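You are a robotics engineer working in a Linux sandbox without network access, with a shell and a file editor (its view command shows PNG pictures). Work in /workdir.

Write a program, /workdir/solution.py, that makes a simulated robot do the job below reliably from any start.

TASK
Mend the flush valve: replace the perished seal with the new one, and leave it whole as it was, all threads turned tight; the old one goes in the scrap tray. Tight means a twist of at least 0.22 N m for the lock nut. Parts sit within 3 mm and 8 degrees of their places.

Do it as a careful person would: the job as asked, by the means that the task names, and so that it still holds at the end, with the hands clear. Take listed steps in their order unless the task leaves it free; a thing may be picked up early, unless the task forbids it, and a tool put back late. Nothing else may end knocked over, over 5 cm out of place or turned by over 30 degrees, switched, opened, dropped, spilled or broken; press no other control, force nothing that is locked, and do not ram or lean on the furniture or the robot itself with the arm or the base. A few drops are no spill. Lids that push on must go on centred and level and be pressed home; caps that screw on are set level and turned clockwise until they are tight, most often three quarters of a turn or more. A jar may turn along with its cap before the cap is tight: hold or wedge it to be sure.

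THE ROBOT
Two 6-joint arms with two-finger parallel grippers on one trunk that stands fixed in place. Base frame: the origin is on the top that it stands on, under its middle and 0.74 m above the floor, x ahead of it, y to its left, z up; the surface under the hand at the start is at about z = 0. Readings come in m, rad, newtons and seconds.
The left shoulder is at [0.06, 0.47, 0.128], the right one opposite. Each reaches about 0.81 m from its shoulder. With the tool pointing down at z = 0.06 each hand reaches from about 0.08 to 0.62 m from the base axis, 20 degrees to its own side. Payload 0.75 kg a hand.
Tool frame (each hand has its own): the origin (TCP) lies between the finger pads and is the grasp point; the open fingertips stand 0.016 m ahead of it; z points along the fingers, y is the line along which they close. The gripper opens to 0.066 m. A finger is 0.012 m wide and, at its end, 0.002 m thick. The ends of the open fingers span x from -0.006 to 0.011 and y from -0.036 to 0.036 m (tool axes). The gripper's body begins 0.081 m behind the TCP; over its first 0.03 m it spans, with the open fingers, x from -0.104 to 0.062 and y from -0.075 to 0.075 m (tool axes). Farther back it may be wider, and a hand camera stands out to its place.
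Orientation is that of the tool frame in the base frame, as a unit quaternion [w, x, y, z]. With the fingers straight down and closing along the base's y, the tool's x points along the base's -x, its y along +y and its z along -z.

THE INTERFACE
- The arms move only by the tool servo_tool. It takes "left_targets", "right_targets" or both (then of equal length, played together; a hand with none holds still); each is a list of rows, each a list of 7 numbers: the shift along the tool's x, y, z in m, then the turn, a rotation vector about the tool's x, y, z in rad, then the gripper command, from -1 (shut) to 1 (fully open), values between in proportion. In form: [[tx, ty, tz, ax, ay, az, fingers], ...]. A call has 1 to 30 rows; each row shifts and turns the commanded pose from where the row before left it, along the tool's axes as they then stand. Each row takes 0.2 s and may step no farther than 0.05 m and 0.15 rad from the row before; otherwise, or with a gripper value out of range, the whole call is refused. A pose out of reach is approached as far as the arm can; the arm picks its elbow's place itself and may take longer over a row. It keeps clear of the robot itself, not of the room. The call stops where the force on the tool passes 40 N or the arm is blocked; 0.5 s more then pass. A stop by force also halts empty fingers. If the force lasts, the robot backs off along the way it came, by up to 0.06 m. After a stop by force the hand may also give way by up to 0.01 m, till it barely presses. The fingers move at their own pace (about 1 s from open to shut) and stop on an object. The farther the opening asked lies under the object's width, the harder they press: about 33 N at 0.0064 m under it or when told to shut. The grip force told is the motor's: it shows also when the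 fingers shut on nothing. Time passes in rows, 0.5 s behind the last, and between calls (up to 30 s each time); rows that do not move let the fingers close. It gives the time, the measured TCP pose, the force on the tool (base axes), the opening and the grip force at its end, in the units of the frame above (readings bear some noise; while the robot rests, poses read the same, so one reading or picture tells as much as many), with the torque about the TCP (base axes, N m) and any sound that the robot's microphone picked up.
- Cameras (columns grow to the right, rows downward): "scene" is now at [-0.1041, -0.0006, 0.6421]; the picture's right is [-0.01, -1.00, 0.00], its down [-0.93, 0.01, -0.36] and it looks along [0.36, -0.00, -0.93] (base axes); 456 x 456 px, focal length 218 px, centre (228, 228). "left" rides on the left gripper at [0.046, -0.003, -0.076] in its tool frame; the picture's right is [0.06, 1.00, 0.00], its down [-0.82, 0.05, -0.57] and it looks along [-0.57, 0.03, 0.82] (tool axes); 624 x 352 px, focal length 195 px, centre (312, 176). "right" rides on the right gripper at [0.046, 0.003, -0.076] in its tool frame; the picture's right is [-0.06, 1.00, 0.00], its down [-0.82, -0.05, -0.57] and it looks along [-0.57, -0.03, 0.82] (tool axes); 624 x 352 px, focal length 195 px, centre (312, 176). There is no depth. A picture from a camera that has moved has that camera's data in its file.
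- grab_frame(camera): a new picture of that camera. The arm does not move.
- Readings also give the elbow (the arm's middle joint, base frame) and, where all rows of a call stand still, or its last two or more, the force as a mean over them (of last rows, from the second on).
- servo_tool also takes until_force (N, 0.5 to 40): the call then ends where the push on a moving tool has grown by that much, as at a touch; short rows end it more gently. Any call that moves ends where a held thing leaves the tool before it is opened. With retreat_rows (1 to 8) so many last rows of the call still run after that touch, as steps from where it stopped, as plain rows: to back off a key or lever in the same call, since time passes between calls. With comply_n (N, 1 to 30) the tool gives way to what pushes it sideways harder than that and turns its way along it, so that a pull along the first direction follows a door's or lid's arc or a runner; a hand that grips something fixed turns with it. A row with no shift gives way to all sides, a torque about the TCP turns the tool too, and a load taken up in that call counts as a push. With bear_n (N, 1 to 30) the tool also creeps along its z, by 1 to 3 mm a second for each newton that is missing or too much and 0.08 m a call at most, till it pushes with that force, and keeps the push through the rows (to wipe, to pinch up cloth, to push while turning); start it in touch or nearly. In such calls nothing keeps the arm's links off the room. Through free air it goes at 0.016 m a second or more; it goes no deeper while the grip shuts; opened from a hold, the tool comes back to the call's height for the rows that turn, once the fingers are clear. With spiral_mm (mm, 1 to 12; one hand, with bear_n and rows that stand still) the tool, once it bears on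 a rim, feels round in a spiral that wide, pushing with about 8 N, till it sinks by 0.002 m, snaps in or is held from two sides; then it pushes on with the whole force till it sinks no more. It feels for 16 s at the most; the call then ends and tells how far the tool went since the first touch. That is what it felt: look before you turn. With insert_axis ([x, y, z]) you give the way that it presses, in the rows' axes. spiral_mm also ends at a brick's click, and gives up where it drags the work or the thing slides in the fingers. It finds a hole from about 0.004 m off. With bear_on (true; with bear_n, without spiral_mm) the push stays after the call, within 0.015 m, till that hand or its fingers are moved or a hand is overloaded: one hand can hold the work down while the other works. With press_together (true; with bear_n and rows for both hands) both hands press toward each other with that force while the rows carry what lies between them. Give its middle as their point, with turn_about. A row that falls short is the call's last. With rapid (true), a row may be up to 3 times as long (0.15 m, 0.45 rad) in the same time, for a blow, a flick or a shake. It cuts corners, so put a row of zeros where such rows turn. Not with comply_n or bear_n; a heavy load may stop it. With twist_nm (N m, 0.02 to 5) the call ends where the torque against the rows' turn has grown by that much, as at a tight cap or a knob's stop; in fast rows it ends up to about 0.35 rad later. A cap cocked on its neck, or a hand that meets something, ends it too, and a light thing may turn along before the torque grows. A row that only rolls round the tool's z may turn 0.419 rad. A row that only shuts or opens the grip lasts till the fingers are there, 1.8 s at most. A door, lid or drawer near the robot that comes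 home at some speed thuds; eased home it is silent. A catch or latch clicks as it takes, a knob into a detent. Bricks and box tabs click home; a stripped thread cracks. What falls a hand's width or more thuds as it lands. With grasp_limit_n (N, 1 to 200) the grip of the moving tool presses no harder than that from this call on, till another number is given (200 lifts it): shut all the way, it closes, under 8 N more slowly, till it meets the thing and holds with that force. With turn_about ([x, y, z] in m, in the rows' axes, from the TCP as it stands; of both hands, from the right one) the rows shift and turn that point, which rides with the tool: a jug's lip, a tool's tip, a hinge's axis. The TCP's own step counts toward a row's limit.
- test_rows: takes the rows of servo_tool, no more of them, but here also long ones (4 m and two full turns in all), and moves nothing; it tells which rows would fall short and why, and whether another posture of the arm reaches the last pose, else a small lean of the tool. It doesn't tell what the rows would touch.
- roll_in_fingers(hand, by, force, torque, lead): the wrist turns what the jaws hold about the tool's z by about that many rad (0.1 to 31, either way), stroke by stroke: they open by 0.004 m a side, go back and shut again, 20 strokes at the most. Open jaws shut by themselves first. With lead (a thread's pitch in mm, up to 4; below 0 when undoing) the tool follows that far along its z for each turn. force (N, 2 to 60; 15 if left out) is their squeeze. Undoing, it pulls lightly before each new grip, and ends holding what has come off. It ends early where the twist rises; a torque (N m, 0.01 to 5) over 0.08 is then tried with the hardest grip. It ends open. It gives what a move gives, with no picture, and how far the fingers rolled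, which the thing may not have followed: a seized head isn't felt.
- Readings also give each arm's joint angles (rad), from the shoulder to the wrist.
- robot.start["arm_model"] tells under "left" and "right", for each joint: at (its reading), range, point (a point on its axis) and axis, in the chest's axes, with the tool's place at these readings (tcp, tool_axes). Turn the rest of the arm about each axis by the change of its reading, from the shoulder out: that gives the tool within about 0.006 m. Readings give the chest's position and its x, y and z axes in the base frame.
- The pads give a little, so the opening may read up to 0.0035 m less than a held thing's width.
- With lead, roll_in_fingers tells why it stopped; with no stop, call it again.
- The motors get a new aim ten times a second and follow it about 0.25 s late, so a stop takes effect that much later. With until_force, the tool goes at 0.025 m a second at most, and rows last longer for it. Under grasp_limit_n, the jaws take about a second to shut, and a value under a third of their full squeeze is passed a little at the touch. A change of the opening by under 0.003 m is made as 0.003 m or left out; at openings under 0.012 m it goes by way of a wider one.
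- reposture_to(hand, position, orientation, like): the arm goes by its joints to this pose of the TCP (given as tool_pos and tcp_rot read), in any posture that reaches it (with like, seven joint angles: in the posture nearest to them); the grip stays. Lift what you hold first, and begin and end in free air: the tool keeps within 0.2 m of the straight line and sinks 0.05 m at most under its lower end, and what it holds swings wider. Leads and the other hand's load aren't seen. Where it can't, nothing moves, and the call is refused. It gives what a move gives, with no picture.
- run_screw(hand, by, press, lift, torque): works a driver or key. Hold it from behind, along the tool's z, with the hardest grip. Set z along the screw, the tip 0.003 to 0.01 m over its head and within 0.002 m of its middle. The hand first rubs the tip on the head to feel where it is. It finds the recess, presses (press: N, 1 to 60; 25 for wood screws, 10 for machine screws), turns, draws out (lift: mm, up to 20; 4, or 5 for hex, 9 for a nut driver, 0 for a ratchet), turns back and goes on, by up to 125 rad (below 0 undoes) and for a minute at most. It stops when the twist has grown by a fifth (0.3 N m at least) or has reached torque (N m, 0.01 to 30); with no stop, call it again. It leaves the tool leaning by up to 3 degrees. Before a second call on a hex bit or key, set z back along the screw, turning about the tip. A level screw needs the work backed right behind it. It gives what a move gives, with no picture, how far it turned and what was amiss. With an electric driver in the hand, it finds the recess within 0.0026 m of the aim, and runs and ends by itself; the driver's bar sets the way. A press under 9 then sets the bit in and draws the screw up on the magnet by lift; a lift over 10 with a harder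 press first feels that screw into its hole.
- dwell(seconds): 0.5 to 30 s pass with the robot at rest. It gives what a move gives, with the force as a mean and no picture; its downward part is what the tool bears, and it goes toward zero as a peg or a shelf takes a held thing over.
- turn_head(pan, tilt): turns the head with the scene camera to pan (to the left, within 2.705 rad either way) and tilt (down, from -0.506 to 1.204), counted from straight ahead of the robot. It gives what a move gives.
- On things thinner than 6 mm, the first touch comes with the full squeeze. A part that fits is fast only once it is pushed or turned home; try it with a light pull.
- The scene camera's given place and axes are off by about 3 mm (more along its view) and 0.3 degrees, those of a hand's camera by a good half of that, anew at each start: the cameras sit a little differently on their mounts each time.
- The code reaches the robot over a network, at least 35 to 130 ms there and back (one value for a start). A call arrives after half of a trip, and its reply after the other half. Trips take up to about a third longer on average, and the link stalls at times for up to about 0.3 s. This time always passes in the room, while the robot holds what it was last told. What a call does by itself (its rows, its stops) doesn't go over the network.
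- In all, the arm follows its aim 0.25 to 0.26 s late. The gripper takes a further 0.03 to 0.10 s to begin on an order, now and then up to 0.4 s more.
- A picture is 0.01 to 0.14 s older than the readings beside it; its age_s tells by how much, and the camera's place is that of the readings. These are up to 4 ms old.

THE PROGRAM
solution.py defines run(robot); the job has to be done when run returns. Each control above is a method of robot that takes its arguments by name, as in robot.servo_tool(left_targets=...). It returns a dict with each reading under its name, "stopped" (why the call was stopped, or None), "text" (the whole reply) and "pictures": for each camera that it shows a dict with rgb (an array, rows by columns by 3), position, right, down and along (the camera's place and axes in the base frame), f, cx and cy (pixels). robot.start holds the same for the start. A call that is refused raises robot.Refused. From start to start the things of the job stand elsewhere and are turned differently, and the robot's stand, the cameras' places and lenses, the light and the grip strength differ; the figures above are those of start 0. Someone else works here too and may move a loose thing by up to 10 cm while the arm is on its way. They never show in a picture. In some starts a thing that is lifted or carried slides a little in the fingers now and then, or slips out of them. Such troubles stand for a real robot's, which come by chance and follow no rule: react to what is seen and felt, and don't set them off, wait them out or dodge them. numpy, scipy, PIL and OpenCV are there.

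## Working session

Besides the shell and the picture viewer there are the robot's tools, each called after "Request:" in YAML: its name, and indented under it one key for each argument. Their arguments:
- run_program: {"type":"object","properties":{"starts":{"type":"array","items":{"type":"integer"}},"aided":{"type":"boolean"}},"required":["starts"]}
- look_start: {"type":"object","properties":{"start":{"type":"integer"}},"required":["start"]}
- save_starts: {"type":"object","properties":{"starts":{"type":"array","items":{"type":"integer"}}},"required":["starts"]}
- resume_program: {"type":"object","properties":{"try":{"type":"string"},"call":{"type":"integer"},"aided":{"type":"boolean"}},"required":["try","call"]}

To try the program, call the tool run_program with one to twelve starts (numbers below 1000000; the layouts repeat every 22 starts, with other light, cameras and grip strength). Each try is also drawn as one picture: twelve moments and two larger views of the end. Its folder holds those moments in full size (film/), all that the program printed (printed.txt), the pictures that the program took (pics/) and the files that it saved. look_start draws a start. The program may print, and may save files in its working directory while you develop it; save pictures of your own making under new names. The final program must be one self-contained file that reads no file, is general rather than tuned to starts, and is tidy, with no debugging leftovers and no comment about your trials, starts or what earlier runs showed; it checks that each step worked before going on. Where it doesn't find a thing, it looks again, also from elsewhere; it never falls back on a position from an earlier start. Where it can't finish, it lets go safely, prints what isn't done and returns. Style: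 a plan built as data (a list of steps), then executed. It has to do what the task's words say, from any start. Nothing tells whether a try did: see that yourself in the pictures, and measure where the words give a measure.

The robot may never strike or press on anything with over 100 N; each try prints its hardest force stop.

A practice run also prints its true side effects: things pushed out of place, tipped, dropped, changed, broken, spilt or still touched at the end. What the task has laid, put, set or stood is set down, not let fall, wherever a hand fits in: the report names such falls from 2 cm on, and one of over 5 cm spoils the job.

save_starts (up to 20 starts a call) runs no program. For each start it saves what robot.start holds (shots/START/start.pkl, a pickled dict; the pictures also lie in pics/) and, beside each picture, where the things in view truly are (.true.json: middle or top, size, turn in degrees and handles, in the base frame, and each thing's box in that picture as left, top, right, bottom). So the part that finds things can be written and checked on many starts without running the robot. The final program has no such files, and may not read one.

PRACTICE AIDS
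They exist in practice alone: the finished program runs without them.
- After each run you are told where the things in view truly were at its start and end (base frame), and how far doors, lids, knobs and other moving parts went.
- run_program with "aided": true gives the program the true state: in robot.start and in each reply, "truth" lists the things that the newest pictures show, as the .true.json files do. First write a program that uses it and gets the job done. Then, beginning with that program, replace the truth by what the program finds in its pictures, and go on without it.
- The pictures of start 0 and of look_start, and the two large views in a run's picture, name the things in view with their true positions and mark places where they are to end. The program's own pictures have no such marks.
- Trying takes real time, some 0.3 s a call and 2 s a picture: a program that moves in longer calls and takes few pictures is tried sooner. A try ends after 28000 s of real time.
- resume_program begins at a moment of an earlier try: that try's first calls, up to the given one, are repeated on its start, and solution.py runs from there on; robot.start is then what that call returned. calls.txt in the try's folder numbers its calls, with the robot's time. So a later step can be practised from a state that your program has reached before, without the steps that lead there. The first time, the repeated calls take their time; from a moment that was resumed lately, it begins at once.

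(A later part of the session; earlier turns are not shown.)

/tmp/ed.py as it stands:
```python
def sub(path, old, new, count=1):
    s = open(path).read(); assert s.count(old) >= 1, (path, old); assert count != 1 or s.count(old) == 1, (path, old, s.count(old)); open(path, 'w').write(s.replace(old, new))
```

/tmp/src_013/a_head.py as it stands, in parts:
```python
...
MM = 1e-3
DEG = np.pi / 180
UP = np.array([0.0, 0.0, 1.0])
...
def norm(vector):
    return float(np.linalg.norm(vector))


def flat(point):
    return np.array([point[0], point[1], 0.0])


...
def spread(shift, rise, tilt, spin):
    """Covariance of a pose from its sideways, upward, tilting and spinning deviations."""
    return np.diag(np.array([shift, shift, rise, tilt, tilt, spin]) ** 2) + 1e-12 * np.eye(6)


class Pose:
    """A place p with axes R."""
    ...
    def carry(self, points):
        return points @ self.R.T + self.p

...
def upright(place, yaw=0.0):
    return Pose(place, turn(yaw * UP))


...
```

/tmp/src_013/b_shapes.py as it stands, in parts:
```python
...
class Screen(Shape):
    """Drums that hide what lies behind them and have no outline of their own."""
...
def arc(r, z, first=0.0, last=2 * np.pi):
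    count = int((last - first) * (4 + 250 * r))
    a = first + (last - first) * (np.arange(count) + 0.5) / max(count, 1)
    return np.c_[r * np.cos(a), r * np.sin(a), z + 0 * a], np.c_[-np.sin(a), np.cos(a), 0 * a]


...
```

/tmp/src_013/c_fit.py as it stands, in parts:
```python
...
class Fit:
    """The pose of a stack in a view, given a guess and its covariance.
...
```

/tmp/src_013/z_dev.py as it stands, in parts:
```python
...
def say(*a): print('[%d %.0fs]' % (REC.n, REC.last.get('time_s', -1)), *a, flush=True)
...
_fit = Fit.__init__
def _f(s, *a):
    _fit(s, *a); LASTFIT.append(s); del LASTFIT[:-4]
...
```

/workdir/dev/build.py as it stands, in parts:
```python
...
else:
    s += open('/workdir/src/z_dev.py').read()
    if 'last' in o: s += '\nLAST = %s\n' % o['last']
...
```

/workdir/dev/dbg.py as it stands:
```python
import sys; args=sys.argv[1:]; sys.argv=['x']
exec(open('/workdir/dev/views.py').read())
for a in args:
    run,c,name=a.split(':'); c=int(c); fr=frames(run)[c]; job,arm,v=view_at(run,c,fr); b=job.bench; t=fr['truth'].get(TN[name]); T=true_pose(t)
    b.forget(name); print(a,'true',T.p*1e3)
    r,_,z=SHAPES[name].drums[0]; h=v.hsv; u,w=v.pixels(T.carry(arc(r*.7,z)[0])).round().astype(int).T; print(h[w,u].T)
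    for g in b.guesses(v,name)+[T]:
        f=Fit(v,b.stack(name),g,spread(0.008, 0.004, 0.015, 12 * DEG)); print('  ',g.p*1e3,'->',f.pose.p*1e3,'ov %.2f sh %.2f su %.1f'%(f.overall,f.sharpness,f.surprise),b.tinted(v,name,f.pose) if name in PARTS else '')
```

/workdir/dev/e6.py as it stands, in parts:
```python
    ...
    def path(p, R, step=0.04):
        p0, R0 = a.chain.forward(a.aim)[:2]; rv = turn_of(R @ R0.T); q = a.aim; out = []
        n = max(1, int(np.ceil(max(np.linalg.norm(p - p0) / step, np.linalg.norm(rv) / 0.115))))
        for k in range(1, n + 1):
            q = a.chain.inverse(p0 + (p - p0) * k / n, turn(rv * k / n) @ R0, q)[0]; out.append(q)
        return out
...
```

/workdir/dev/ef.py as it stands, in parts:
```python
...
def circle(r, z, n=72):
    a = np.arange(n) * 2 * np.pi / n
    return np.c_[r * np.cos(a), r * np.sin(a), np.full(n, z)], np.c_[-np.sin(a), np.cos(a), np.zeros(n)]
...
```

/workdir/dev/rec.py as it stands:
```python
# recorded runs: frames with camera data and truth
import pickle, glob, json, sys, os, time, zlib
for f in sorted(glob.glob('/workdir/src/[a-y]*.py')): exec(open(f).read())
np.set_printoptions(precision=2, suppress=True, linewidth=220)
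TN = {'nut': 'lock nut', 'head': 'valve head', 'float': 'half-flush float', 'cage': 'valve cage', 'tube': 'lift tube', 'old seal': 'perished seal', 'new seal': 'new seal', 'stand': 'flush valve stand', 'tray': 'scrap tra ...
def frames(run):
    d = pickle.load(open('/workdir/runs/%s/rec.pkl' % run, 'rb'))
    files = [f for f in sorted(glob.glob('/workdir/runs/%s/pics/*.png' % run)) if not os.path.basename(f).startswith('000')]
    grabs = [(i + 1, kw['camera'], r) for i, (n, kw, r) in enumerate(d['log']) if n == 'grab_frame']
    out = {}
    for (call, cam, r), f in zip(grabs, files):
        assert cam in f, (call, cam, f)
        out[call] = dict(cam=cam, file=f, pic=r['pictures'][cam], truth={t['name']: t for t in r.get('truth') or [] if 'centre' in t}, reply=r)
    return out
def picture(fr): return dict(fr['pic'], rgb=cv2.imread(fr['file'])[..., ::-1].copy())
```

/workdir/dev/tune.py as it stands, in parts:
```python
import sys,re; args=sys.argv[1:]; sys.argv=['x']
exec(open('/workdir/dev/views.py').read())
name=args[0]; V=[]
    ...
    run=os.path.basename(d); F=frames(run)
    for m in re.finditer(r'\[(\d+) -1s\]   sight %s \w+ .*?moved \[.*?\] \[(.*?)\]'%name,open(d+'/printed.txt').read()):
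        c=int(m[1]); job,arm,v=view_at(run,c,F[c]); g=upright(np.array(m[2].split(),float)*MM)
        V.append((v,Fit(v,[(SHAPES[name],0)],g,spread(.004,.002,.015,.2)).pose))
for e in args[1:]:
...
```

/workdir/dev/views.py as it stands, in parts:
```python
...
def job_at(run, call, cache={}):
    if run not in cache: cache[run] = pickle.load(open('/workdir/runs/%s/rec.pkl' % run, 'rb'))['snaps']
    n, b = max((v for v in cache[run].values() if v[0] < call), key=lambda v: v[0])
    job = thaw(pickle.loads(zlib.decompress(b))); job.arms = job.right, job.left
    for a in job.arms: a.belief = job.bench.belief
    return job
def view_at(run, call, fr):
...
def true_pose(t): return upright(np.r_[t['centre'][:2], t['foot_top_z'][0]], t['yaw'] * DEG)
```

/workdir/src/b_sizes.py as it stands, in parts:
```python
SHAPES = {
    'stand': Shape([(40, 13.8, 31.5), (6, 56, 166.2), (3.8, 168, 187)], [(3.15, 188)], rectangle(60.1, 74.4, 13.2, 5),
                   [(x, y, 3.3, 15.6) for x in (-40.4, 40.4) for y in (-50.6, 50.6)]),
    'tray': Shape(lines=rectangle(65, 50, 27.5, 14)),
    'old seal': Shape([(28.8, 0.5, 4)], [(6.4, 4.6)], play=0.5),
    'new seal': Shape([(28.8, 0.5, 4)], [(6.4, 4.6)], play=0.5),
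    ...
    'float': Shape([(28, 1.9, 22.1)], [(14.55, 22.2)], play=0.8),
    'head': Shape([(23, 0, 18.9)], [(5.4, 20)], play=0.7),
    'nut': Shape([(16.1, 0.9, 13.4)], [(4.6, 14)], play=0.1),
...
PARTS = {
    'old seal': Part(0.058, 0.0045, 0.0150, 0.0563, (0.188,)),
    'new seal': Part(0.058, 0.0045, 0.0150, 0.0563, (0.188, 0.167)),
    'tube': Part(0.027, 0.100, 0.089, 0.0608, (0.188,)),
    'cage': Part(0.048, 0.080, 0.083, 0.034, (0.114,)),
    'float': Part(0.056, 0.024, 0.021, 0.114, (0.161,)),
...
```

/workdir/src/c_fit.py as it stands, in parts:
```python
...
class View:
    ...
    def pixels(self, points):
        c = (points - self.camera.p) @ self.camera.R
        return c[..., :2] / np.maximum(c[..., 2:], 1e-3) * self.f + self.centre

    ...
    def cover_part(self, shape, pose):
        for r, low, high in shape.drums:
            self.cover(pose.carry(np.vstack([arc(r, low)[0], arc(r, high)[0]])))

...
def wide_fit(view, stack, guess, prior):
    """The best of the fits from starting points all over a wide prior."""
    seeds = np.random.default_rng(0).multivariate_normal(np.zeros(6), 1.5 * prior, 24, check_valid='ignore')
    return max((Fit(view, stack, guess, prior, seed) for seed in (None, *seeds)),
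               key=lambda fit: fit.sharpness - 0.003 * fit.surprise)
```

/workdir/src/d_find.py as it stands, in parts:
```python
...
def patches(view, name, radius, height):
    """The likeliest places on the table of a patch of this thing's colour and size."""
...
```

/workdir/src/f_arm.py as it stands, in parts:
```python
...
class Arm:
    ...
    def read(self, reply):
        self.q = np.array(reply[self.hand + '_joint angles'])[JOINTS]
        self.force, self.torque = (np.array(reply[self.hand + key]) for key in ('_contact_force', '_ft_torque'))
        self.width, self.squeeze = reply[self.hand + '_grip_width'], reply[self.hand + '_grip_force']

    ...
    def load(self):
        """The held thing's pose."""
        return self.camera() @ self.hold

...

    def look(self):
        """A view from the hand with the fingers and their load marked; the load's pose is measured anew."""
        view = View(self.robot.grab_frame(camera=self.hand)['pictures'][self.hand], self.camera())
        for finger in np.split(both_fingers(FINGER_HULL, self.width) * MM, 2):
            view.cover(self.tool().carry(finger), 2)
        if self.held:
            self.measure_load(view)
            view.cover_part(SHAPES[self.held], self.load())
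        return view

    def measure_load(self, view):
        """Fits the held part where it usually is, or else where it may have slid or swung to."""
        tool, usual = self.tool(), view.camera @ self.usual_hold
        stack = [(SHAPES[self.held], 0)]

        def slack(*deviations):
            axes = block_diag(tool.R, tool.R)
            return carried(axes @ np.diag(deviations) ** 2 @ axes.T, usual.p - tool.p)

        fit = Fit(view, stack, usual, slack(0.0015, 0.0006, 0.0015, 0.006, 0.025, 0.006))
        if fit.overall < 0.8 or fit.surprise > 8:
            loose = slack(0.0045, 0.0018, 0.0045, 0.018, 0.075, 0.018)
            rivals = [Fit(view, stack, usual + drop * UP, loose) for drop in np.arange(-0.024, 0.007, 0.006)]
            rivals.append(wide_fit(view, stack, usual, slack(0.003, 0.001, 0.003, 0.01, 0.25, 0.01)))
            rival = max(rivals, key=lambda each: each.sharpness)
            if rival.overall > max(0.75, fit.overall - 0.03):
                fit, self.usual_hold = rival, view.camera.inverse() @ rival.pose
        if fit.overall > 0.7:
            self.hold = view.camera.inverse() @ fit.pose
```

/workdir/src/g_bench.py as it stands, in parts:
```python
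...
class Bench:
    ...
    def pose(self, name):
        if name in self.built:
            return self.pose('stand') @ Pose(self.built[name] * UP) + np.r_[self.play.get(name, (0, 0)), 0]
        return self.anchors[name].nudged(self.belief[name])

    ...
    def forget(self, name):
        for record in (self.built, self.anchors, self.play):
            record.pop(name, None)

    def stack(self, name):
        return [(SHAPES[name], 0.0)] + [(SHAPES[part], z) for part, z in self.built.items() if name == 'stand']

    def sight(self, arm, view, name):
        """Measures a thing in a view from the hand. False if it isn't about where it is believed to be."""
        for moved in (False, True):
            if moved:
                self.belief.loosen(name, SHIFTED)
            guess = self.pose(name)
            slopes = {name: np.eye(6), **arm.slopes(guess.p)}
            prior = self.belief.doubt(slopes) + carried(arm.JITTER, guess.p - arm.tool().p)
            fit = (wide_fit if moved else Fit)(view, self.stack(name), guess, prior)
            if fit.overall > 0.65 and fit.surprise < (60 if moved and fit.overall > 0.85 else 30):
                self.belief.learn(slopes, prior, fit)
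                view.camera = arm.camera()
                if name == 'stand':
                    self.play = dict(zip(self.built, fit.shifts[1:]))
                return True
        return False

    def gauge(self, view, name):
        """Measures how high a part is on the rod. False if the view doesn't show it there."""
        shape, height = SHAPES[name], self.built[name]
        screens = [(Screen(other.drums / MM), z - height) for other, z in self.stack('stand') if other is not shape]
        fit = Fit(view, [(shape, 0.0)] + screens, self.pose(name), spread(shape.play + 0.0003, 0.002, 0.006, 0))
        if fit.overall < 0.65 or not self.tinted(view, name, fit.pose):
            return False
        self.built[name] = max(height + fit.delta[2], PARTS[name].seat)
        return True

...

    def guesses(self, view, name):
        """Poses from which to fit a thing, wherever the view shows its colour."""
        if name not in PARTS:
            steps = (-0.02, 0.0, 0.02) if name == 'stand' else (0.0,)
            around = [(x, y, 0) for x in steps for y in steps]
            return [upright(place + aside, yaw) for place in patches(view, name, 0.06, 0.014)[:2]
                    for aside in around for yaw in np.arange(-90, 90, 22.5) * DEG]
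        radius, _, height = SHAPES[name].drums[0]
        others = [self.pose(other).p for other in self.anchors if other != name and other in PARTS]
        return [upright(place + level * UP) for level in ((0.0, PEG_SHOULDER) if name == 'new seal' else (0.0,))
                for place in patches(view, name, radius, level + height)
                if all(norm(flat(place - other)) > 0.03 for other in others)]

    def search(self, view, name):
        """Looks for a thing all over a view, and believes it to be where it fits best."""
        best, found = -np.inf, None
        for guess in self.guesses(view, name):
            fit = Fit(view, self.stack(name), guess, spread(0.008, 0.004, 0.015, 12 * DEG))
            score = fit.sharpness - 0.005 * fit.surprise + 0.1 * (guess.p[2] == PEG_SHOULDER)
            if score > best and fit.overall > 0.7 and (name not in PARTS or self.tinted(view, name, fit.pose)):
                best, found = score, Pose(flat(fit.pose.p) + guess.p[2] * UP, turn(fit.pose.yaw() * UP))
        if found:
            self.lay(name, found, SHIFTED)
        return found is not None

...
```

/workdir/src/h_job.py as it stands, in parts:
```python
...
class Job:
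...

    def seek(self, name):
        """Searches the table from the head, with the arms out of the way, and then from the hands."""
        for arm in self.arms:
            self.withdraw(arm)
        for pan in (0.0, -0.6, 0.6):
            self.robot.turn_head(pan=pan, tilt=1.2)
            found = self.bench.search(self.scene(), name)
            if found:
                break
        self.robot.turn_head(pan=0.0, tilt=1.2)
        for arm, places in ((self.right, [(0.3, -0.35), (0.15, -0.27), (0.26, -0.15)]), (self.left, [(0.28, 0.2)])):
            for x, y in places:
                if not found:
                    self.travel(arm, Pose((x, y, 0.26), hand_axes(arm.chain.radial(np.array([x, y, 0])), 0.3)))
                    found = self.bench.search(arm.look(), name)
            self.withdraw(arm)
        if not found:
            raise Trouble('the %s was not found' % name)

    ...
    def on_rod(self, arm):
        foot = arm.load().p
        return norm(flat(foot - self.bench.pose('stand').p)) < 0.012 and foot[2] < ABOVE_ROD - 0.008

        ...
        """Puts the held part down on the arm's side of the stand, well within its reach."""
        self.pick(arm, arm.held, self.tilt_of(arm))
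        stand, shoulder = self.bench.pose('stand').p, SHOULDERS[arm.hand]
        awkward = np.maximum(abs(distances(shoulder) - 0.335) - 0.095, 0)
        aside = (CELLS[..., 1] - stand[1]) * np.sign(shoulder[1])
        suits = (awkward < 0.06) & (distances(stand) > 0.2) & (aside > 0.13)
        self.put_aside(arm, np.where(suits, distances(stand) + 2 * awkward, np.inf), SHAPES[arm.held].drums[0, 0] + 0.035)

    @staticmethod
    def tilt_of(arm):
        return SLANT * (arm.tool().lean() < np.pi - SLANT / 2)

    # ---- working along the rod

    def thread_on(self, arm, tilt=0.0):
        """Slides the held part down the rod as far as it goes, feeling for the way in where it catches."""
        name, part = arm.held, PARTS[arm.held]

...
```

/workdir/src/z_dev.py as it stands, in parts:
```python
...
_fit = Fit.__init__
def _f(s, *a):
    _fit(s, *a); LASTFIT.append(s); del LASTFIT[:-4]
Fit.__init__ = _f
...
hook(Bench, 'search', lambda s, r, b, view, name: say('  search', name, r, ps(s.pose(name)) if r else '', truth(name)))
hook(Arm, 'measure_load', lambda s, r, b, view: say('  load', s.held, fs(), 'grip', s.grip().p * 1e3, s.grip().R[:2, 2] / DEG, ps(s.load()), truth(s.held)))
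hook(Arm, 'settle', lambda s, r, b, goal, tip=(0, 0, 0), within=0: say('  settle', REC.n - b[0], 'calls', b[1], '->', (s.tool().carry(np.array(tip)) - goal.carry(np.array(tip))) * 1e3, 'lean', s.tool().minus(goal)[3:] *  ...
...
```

```bash
cd /workdir; export OMP_NUM_THREADS=1 OPENBLAS_NUM_THREADS=1; cat > dev/cases.py <<'E'
# replays sight / gauge / load cases of recorded runs with the present code
import sys,re; args=sys.argv[1:]; sys.argv=['x']
exec(open('/workdir/dev/views.py').read())
NUM=lambda s: np.array(s.split(),float)
def cases(kind,name,runs='013*'):
    for d in sorted(glob.glob('/workdir/runs/'+runs)):
        run=os.path.basename(d); F=frames(run); L=open(d+'/printed.txt').read()
        for m in re.finditer(r'\[(\d+) -1s\]   %s %s .*'%(kind,name),L):
            c=int(m[1]); job,arm,v=view_at(run,c,F[c]); b=job.bench; S=SHAPES[name]
            if kind=='gauge':
                z=float(re.search(r'-> ([\d.]+)',m[0])[1])*MM; b.forget(name); b.built[name]=z
                s=re.search(r'\[%d -1s\]   sight stand.*?moved \[.*?\] \[(.*?)\] y(\S+)'%c,L); g=upright(NUM(s[1])*MM,float(s[2])*DEG)
                g=wide_fit(v,b.stack('stand'),g,spread(.004,.002,.012,.05)).pose @ Pose(z*UP)
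                rest=[(Screen(o.drums/MM),h-z) for o,h in b.stack('stand') if o is not S]; prior=spread(S.play+.0003,.002,.006,0)
            else:
                g=upright(NUM(re.findall(r'\[([^\[\]]*)\] y',m[0])[-1])*MM); rest=[]
                g=wide_fit(v,[(S,0)],g,spread(.004,.002,.03,.2)).pose; prior=spread(.0015,.001,.01,.2)
            yield run,c,F[c],v,g,rest,prior
def tile(fr,v,f,name):
    im=cv2.imread(fr['file']); S=SHAPES[name]; P=f.pose.carry(np.vstack([arc(r,z)[0] for r,a,b in S.drums for z in (a,b)])); uv=v.pixels(P); c0=(uv.max(0)+uv.min(0))/2; R=.62*(uv.max(0)-uv.min(0)).max(); K=320/(2*R)
    M=np.array([[K,0,-(c0[0]-R)*K],[0,K,-(c0[1]-R)*K]]); raw=cv2.warpAffine(im,M,(320,320),flags=cv2.INTER_CUBIC); ov=raw.copy()
    if hasattr(f,'debug'):
        o,miss,st,found,_=f.debug
        for uv,ok in zip(o.uv,found): cv2.circle(ov,tuple((M@np.r_[uv,1]).round().astype(int)),2,(255,255,0) if ok else (0,0,255),-1)
    return np.vstack([raw,ov])
if __name__=='__main__':
    kind,name=args[:2]; V=list(cases(kind,name)); first=True
    for e in args[2:] or ["SHAPES[name]"]:
        S=eval(e); Fs=[Fit(v,[(S,0)]+rest,g,prior) for _,_,_,v,g,rest,prior in V]
        R=np.array([(f.overall,f.sharpness,norm(f.delta[:2])*1e3,f.delta[2]*1e3) for f in Fs]); print(kind,name,e,len(R),'ov',np.percentile(R[:,0],[0,2,10,50]),'sh',np.percentile(R[:,1],[0,10,50]),'dxy',R[:,2].mean().round(2),'dz',R[:,3].mean().round(2))
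        if first:
            worst=np.argsort(R[:,0])[:5]; print([V[i][:2] for i in worst]); cv2.imwrite('/tmp/show_%s_%s.png'%(kind,name.replace(' ','')),np.hstack([tile(V[i][2],V[i][3],Fs[i],name) for i in worst])); first=False
E
H='"SHAPES[name]" "Shape([(23,0,18.9)],[(4.7,19.4)])" "Shape([(23,0,18.9)],[(4.5,19.0)])"'
(eval python3 dev/cases.py load head $H; eval python3 dev/cases.py gauge head $H; python3 dev/cases.py gauge float ) > /tmp/o1 2>&1 & (python3 dev/cases.py gauge "new seal"; python3 dev/cases.py gauge cage;  python3 dev/cases.py load cage) > /tmp/o2 2>&1; wait; cat /tmp/o1 /tmp/o2; python3 -c "
import cv2,numpy as np
cv2.imwrite('/tmp/show.png',np.vstack([cv2.imread('/tmp/show_%s.png'%n)[320:] for n in ('gauge_newseal','gauge_cage','gauge_float','load_cage')]))"
```

```text
load head SHAPES[name] 72 ov [0.85 0.87 0.9  0.95] sh [0.33 0.36 0.54] dxy 0.02 dz 0.0
[('013_start14', 85), ('013_start16', 108), ('013_start14', 87), ('013_start6', 357), ('013_start6', 115)]
load head Shape([(23,0,18.9)],[(4.7,19.4)]) 72 ov [0.87 0.88 0.91 0.96] sh [0.31 0.36 0.57] dxy 0.05 dz -0.29
load head Shape([(23,0,18.9)],[(4.5,19.0)]) 72 ov [0.85 0.88 0.91 0.97] sh [0.29 0.37 0.58] dxy 0.04 dz -0.18
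gauge head SHAPES[name] 11 ov [0.93 0.93 0.96 0.98] sh [0.49 0.52 0.71] dxy 0.6 dz 0.12
[('013_start6', 363), ('013_start14', 332), ('013_start13', 329), ('013_start11', 388), ('013_start2', 422)]
gauge head Shape([(23,0,18.9)],[(4.7,19.4)]) 11 ov [0.9  0.91 0.91 0.96] sh [0.48 0.5  0.69] dxy 0.62 dz -0.05
gauge head Shape([(23,0,18.9)],[(4.5,19.0)]) 11 ov [0.9  0.91 0.92 0.95] sh [0.51 0.54 0.67] dxy 0.61 dz -0.03
gauge float SHAPES[name] 11 ov [0.83 0.83 0.84 0.96] sh [0.51 0.54 0.64] dxy 1.04 dz -0.13
[('013_start9', 317), ('013_start14', 301), ('013_start6', 336), ('013_start2', 401), ('013_start5', 322)]
gauge new seal SHAPES[name] 11 ov [0.83 0.83 0.84 0.89] sh [0.72 0.73 0.78] dxy 0.86 dz -0.02
[('013_start13', 236), ('013_start9', 236), ('013_start2', 330), ('013_start4', 228), ('013_start5', 251)]
gauge cage SHAPES[name] 12 ov [0.78 0.8  0.86 0.92] sh [0.48 0.52 0.66] dxy 0.64 dz -0.04
[('013_start8', 128), ('013_start16', 306), ('013_start14', 279), ('013_start4', 274), ('013_start2', 380)]
load cage SHAPES[name] 69 ov [0.64 0.65 0.72 0.91] sh [0.36 0.44 0.6 ] dxy 0.01 dz 0.01
[('013_start16', 145), ('013_start6', 149), ('013_start8', 138), ('013_start4', 127), ('013_start14', 124)]
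```

View /tmp/show.png

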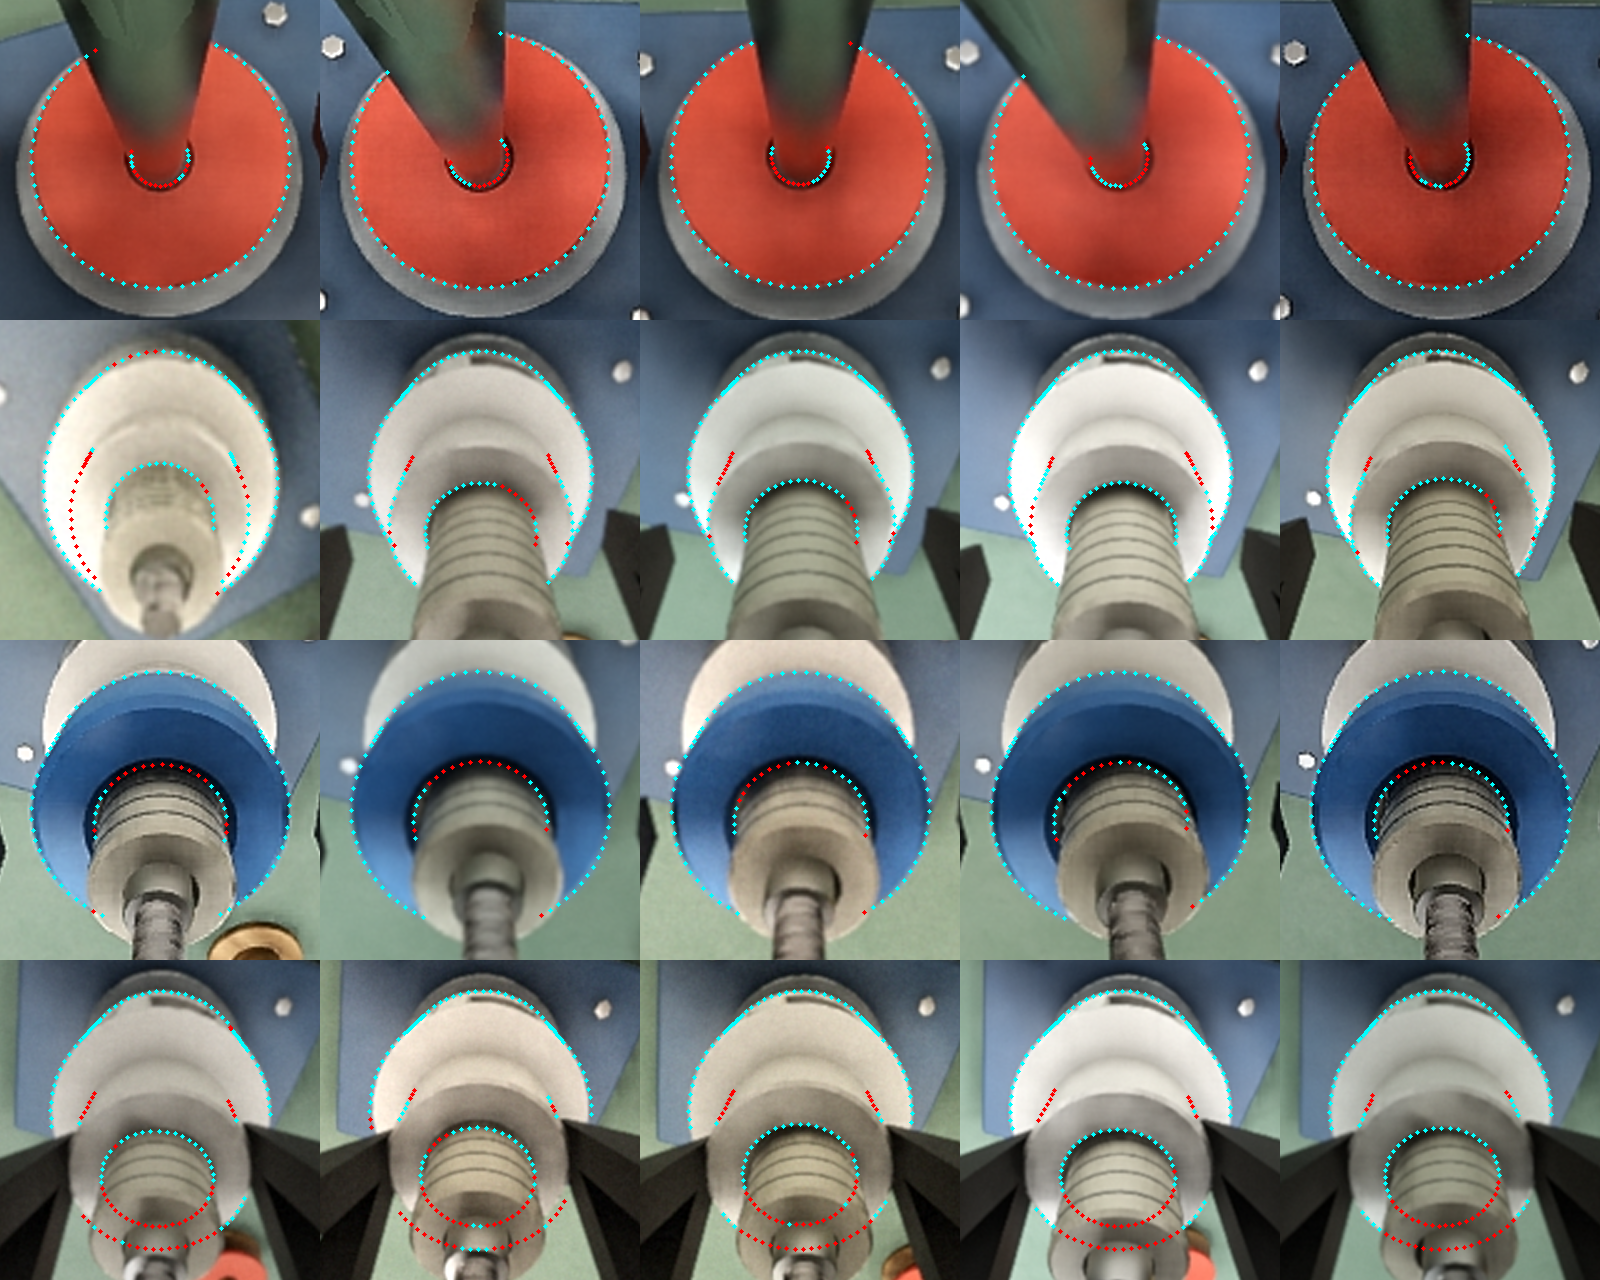

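```bash
cd /workdir; export OMP_NUM_THREADS=1 OPENBLAS_NUM_THREADS=1; cat > /tmp/e3.py <<'E'
exec(open('/tmp/ed.py').read())
A, J, S, B = 'src/f_arm.py', 'src/h_job.py', 'src/b_sizes.py', 'src/g_bench.py'
sub(S, "[(5.4, 20)]", "[(4.5, 19)]")
sub(A, "    def look(self):", "    def look(self, screens=()):")
sub(A, "self.measure_load(view)", "self.measure_load(view, [(SHAPES[self.held], 0), *screens])")
sub(A, "def measure_load(self, view):", "def measure_load(self, view, stack):")
sub(A, "        stack = [(SHAPES[self.held], 0)]\n", "")
sub(B, """    def sight(self""", """    def screens(self, name, height):
        \"\"\"The rest of the valve, as it may hide a part that is at this height on the rod.\"\"\"
        return [(Screen(shape.drums / MM), z - height) for shape, z in self.stack('stand') if shape is not SHAPES[name]]

    def sight(self""")
sub(B, """        screens = [(Screen(other.drums / MM), z - height) for other, z in self.stack('stand') if other is not shape]
        fit = Fit(view, [(shape, 0.0)] + screens, self.pose(name), spread(shape.play + 0.0003, 0.002, 0.006, 0))
""", """        fit = Fit(view, [(shape, 0.0), *self.screens(name, height)], self.pose(name),
                  spread(shape.play + 0.0003, 0.002, 0.006, 0))
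""")
sub(B, """        others = [self.pose(other).p for other in self.anchors if other != name and other in PARTS]
""", "")
sub(B, """                for place in patches(view, name, radius, level + height)
                if all(norm(flat(place - other)) > 0.03 for other in others)]
""", """                for place in patches(view, name, radius, level + height)]
""")
sub(B, """        best, found = -np.inf, None
""", """        for other in self.anchors.keys() - {name}:
            for shape, z in self.stack(other):
                view.cover_part(shape, self.pose(other) + z * UP)
        best, found = -np.inf, None
""")
sub(B, "    def guesses(self, view, name):", "    @staticmethod\n    def guesses(view, name):")
s = open(J).read().replace("arm.look()", "self.look(arm)"); open(J, 'w').write(s)
sub(J, """    def seek(self""", """    def look(self, arm):
        threaded = arm.held and self.on_rod(arm)
        return arm.look(self.bench.screens(arm.held, arm.load().p[2]) if threaded else ())

    def seek(self""")
sub('src/z_dev.py', "lambda s, r, b, view: say('  load'", "lambda s, r, b, view, stack: say('  load'")
sub('src/z_dev.py', "def _f(s, *a):\n    _fit(s, *a);", "def _f(s, *a):\n    _fit(s, *a);")
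E
python3 /tmp/e3.py; time python3 dev/tsearch.py '013_start1*' > /tmp/o1 & python3 dev/tsearch.py '013_start[2-9]*' > /tmp/o2; wait; cat /tmp/o1 /tmp/o2
```

```text
013_start11 176 scene float miss [ 232. -363.    0.] 
013_start11 176 scene head miss [ 254. -280.    0.] 
013_start13 187 scene tube miss [ 396. -280.    0.] 
013_start14 177 scene float miss [ 229. -369.    0.] 
013_start14 177 scene head miss [ 254. -285.    0.] 
013_start14 177 scene nut WRONG [ 177. -293.    0.] [ 181.5  -339.29    0.  ]
013_start15 232 scene cage miss [ 349. -282.    0.] 
013_start15 232 scene float miss [ 241. -364.    0.] 
013_start15 232 scene head miss [ 253. -280.    0.] 
013_start15 232 scene nut WRONG [ 177. -289.    0.] [-31.17  34.76   0.  ]
013_start16 196 scene float miss [ 233. -368.    0.] 
013_start16 196 scene head miss [ 258. -283.    0.] 
013_start16 196 scene nut miss [ 183. -290.    0.] 
[(('cage', True, 'miss'), 1), (('cage', True, 'ok'), 4), (('float', True, 'miss'), 4), (('float', True, 'ok'), 1), (('head', False, 'ok'), 3), (('head', True, 'miss'), 4), (('head', True, 'ok'), 3), (('new seal', False, 'ok'), 3), (('new seal', True, 'ok'), 7), (('nut', False, 'ok'), 1), (('nut', True, 'WRONG'), 2), (('nut', True, 'miss'), 1), (('nut', True, 'ok'), 3), (('tube', True, 'miss'), 1), (('tube', True, 'ok'), 4)]
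013_start2 184 scene float miss [ 233. -371.    0.] 
013_start2 184 scene head miss [ 252. -287.    0.] 
013_start2 184 scene nut miss [ 175. -295.    0.] 
013_start2 200 scene tube miss [ 299. -436.    0.] 
013_start2 200 scene cage miss [ 333. -340.    0.] 
013_start2 224 scene tube miss [ 299. -436.    0.] 
013_start2 227 right head miss [ 252. -287.    0.] 
013_start2 229 right tube miss [ 299. -436.    0.] 
013_start2 236 scene tube miss [ 299. -436.    0.] 
013_start2 239 right head miss [ 252. -287.    0.] 
013_start2 241 right head miss [ 252. -287.    0.] 
013_start2 264 scene tube miss [ 299. -436.    0.] 
013_start2 267 right new seal miss [144.  75.  24.] 
013_start2 267 right head miss [ 252. -287.    0.] 
013_start2 269 right head miss [ 252. -287.    0.] 
013_start20 193 scene cage miss [ 380. -231.    0.] 
013_start20 193 scene float miss [ 278. -242.    0.] 
013_start4 177 scene float miss [ 229. -364.    0.] 
013_start4 177 scene head miss [ 252. -281.    0.] 
013_start4 177 scene nut WRONG [ 176. -293.    0.] [-29.25  38.44   0.  ]
013_start5 198 scene float miss [ 238. -363.    0.] 
013_start5 198 scene head miss [ 259. -277.    0.] 
013_start5 198 scene nut WRONG [ 183. -286.    0.] [ 168.23 -175.15    0.  ]
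013_start6 201 scene cage WRONG [ 345. -283.    0.] [7.66 3.2  0.  ]
013_start6 201 scene float miss [ 229. -367.    0.] 
013_start6 201 scene head miss [ 249. -282.    0.] 
013_start6 201 scene nut WRONG [ 173. -294.    0.] [ 162.35 -176.93    0.  ]
013_start8 187 scene float miss [ 224. -365.    0.] 
013_start8 187 scene head miss [ 250. -282.    0.] 
013_start8 187 scene nut WRONG [ 173. -293.    0.] [-26.89  23.52   0.  ]
013_start8 203 scene tube miss [ 282. -434.    0.] 
013_start8 203 scene cage miss [ 325. -342.    0.] 
013_start8 257 right head miss [ 250. -282.    0.] 
013_start8 267 right head miss [ 250. -282.    0.] 
013_start9 184 scene head miss [ 257. -282.    0.] 
013_start9 184 scene nut WRONG [ 181. -289.    0.] [ 193.14 -255.86    0.  ]
[(('cage', False, 'ok'), 4), (('cage', True, 'WRONG'), 1), (('cage', True, 'miss'), 3), (('cage', True, 'ok'), 19), (('float', False, 'ok'), 8), (('float', True, 'miss'), 6), (('float', True, 'ok'), 17), (('head', False, 'miss'), 7), (('head', True, 'miss'), 6), (('head', True, 'ok'), 17), (('new seal', False, 'miss'), 1), (('new seal', False, 'ok'), 3), (('new seal', True, 'ok'), 20), (('nut', False, 'ok'), 7), (('nut', True, 'WRONG'), 5), (('nut', True, 'miss'), 1), (('nut', True, 'ok'), 17), (('old seal', False, 'ok'), 2), (('old seal', True, 'ok'), 9), (('tube', False, 'miss'), 1), (('tube', False, 'ok'), 6), (('tube', True, 'miss'), 5), (('tube', True, 'ok'), 18)]
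real	0m4.593s
user	0m4.402s
sys	0m0.136s
```

```bash
cd /workdir; export OMP_NUM_THREADS=1 OPENBLAS_NUM_THREADS=1; cat > dev/raw.py <<'E'
# raw.py RUN:CALL[:NAME] ... -> montage of the raw frames, true place circled
import sys; args=sys.argv[1:]; sys.argv=['x']
exec(open('/workdir/dev/views.py').read())
tiles=[]
for a in args:
    run,c,*name=a.split(':'); c=int(c); fr=frames(run)[c]; job,arm,v=view_at(run,c,fr); im=cv2.imread(fr['file'])
    for n in name:
        cv2.circle(im,tuple(v.pixels(true_pose(fr['truth'][TN[n]]).p).round().astype(int)),25,(0,0,255),1)
    t=np.zeros((456,624,3),np.uint8); t[:im.shape[0],:im.shape[1]]=im; cv2.putText(t,a,(5,450),0,.5,(0,255,255)); tiles.append(t)
while len(tiles)%3: tiles.append(tiles[0]*0)
cv2.imwrite('/tmp/show.png',np.vstack([np.hstack(tiles[i:i+3]) for i in range(0,len(tiles),3)]))
E
python3 dev/raw.py 013_start2:227:head 013_start8:257:head 013_start2:229:tube 013_start2:224:tube 013_start13:187:tube 013_start9:184:nut 013_start2:267:"new seal" 013_start8:203:cage 013_start5:198:nut
```

```text
(no output)
```

View /tmp/show.png

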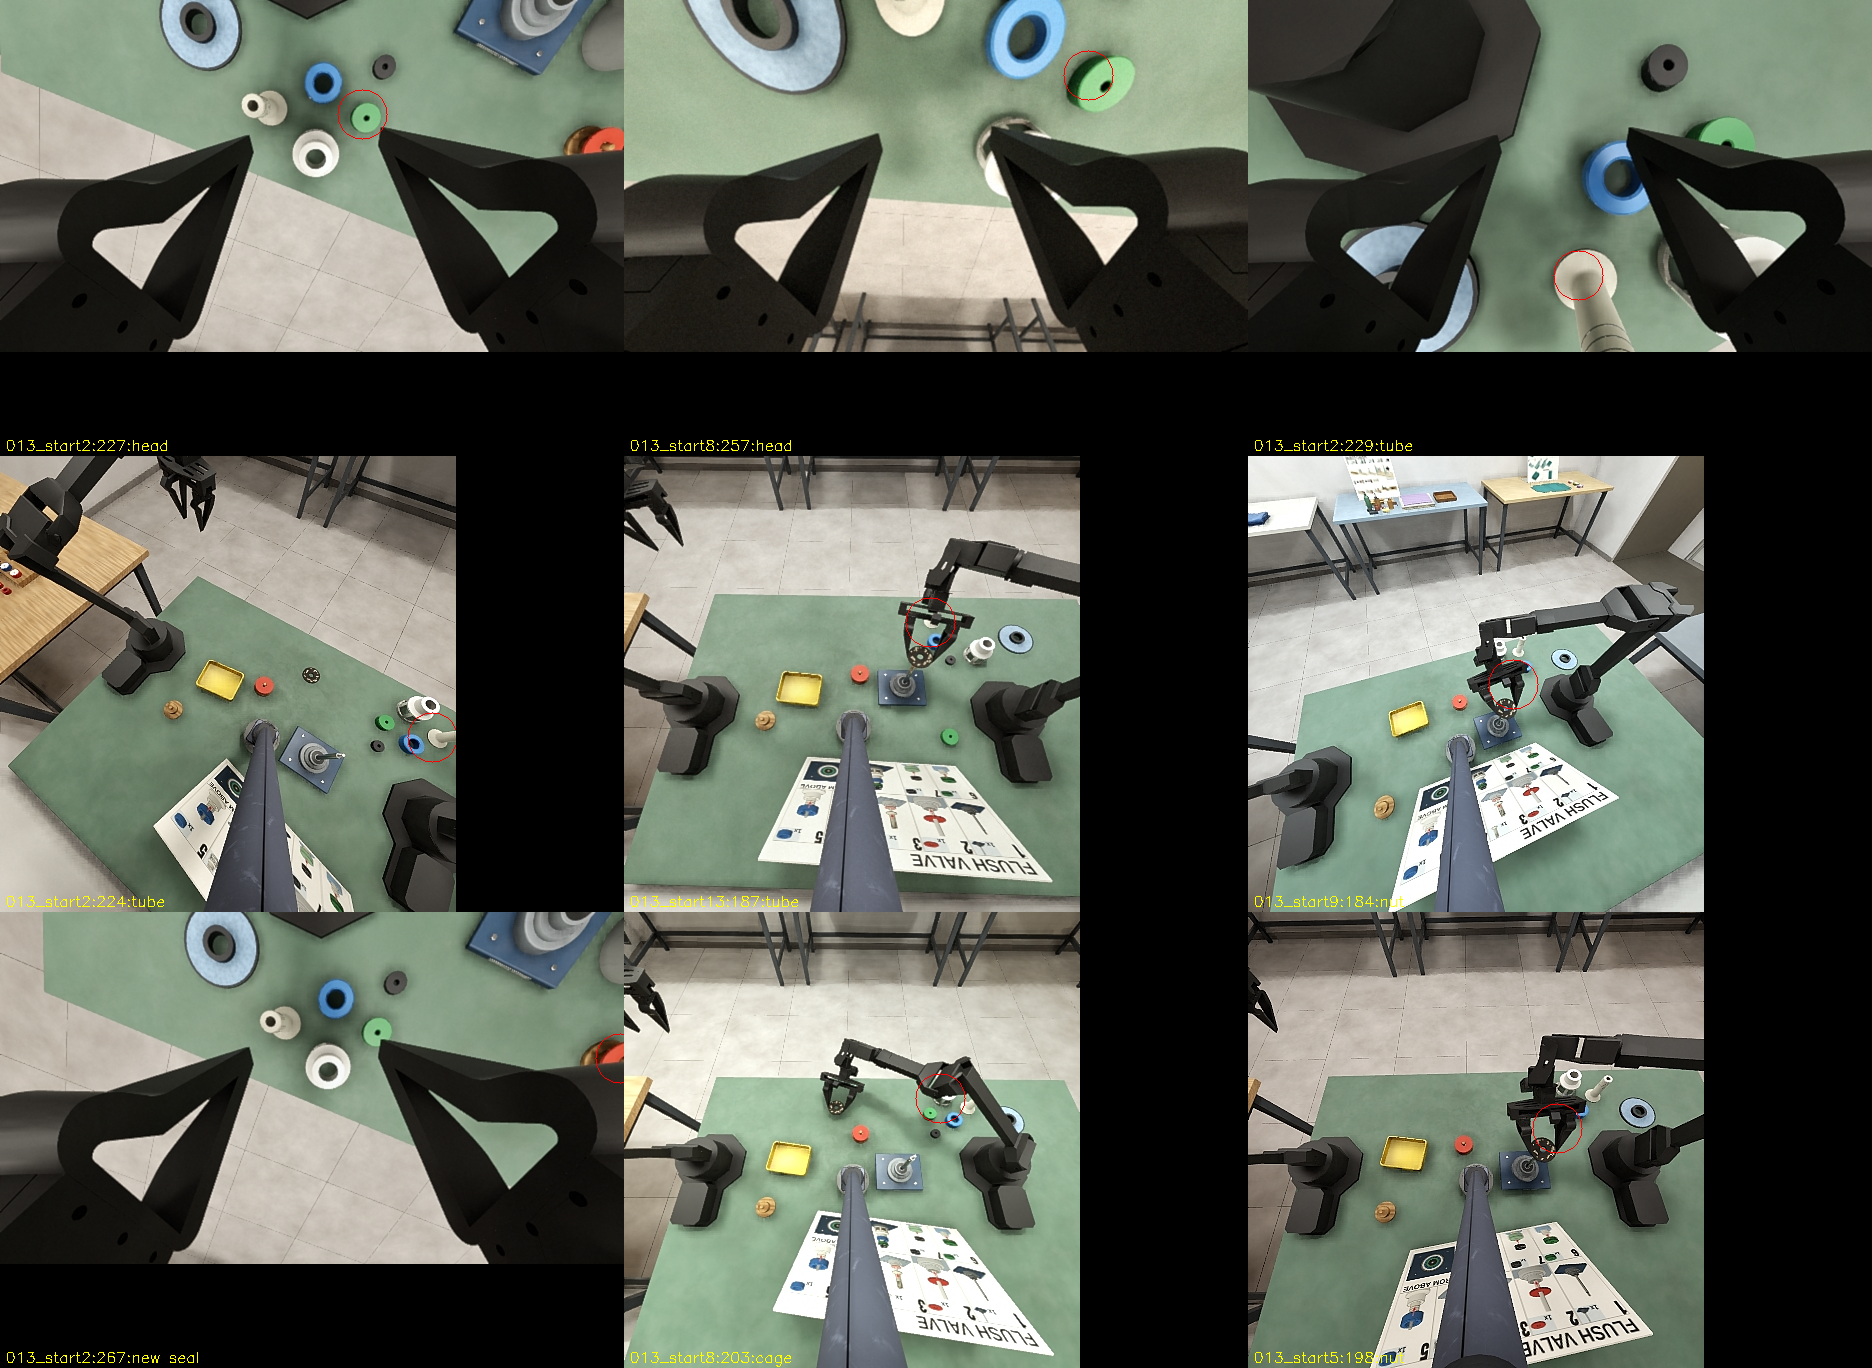

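```bash
cd /workdir; export OMP_NUM_THREADS=1 OPENBLAS_NUM_THREADS=1; python3 dev/dbg.py 013_start2:227:head 013_start8:257:head 013_start2:239:head | cut -c1-200
```

```text
013_start2:227:head true [ 252. -287.    0.]
[[123.28 123.28 123.28 123.26 123.3  124.12 123.2  122.29 123.24 122.35 122.31 122.36 122.5  121.49 120.55 122.77 124.06 121.72 121.49 121.35 122.8  121.45 122.55 121.52 121.54 120.54 120.55 120.55 12
  120.5  120.51 119.35 120.43 121.51 120.36 120.33 120.33 120.34 121.39 120.34 120.34 121.34 122.37 123.37 121.41 122.29 122.35 122.33]
 [  0.32   0.33   0.33   0.33   0.33   0.34   0.34   0.32   0.33   0.32   0.33   0.32   0.31   0.31   0.3    0.36   0.33   0.32   0.29   0.28   0.29   0.29   0.3    0.3    0.31   0.3    0.3    0.3    
    0.29   0.3    0.29   0.29   0.28   0.28   0.28   0.28   0.28   0.28   0.29   0.28   0.3    0.3    0.31   0.31   0.32   0.31   0.32]
 [  1.22   1.21   1.21   1.22   1.2    1.21   1.22   1.23   1.22   1.22   1.22   1.21   1.19   1.19   1.16   0.86   1.06   1.12   1.2    1.24   1.14   1.21   1.19   1.19   1.18   1.17   1.16   1.16   
    1.17   1.17   1.19   1.19   1.2    1.21   1.22   1.22   1.22   1.23   1.23   1.22   1.24   1.23   1.22   1.22   1.24   1.22   1.22]]
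   [ 252. -287.    0.] -> [ 254.53 -280.04   -8.17] ov 1.00 sh 0.81 su 7.2 False
013_start8:257:head true [ 250. -282.    0.]
[[119.79 119.7  121.64 123.29 120.57 121.38 124.01 122.18 121.32 122.29 120.8  120.69 124.43 122.9  122.91 122.84 125.07 125.86 125.98 121.96 123.55 123.13 124.25 123.76 121.91 120.52 120.5  118.57 12
  118.65 120.75 119.65 119.63 119.82 120.84 118.86 120.9  120.03 116.12 117.97 120.03 118.01 119.   118.89 118.98 120.89 121.95 121.91]
 [  0.28   0.29   0.29   0.3    0.29   0.31   0.31   0.31   0.35   0.4    0.44   0.54   0.51   0.57   0.58   0.58   0.56   0.65   0.66   0.53   0.46   0.41   0.4    0.37   0.33   0.3    0.3    0.3    
    0.3    0.28   0.28   0.29   0.28   0.28   0.28   0.27   0.26   0.27   0.27   0.26   0.26   0.26   0.27   0.27   0.27   0.27   0.27]
 [  1.22   1.22   1.23   1.24   1.21   1.22   1.2    1.22   1.06   0.88   0.77   0.52   0.55   0.46   0.43   0.47   0.54   0.44   0.41   0.56   0.75   0.87   0.93   1.07   1.17   1.22   1.2    1.18   
    1.19   1.21   1.2    1.2    1.22   1.23   1.23   1.23   1.24   1.24   1.23   1.24   1.24   1.24   1.22   1.24   1.23   1.24   1.23]]
   [ 250. -282.    0.] -> [ 255.8  -275.22   -0.79] ov 1.00 sh 0.62 su 2.3 False
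013_start2:239:head true [ 252. -287.    0.]
[[121.51 122.47 122.43 122.4  121.54 121.49 122.48 121.46 122.43 121.51 120.47 120.31 119.42 122.01 119.95 120.66 122.19 121.78 120.26 121.43 120.3  120.43 119.23 120.3  119.15 118.06 118.02 117.99 11
  117.96 117.93 118.   118.   117.88 117.35 114.41  92.71 105.33 108.82 116.07 117.21 119.08 120.42 120.52 121.49 121.51 120.5  121.51]
 [  0.32   0.32   0.32   0.32   0.32   0.32   0.32   0.3    0.31   0.3    0.29   0.3    0.32   0.3    0.3    0.32   0.32   0.31   0.28   0.28   0.27   0.27   0.27   0.27   0.27   0.27   0.27   0.27   
    0.26   0.26   0.27   0.27   0.26   0.23   0.29   0.39   0.55   0.48   0.29   0.27   0.27   0.29   0.3    0.3    0.3    0.31   0.32]
 [  1.25   1.25   1.26   1.26   1.25   1.26   1.25   1.26   1.26   1.25   1.25   0.99   0.9    1.14   1.08   0.92   1.1    1.19   1.3    1.27   1.28   1.24   1.26   1.27   1.27   1.26   1.25   1.26   
    1.26   1.27   1.27   1.27   1.3    1.31   0.75   0.2    0.21   0.26   0.88   1.01   1.3    1.26   1.25   1.26   1.25   1.26   1.25]]
   [ 252. -287.    0.] -> [ 256.36 -281.51   -2.88] ov 0.97 sh 0.72 su 1.6 False
```

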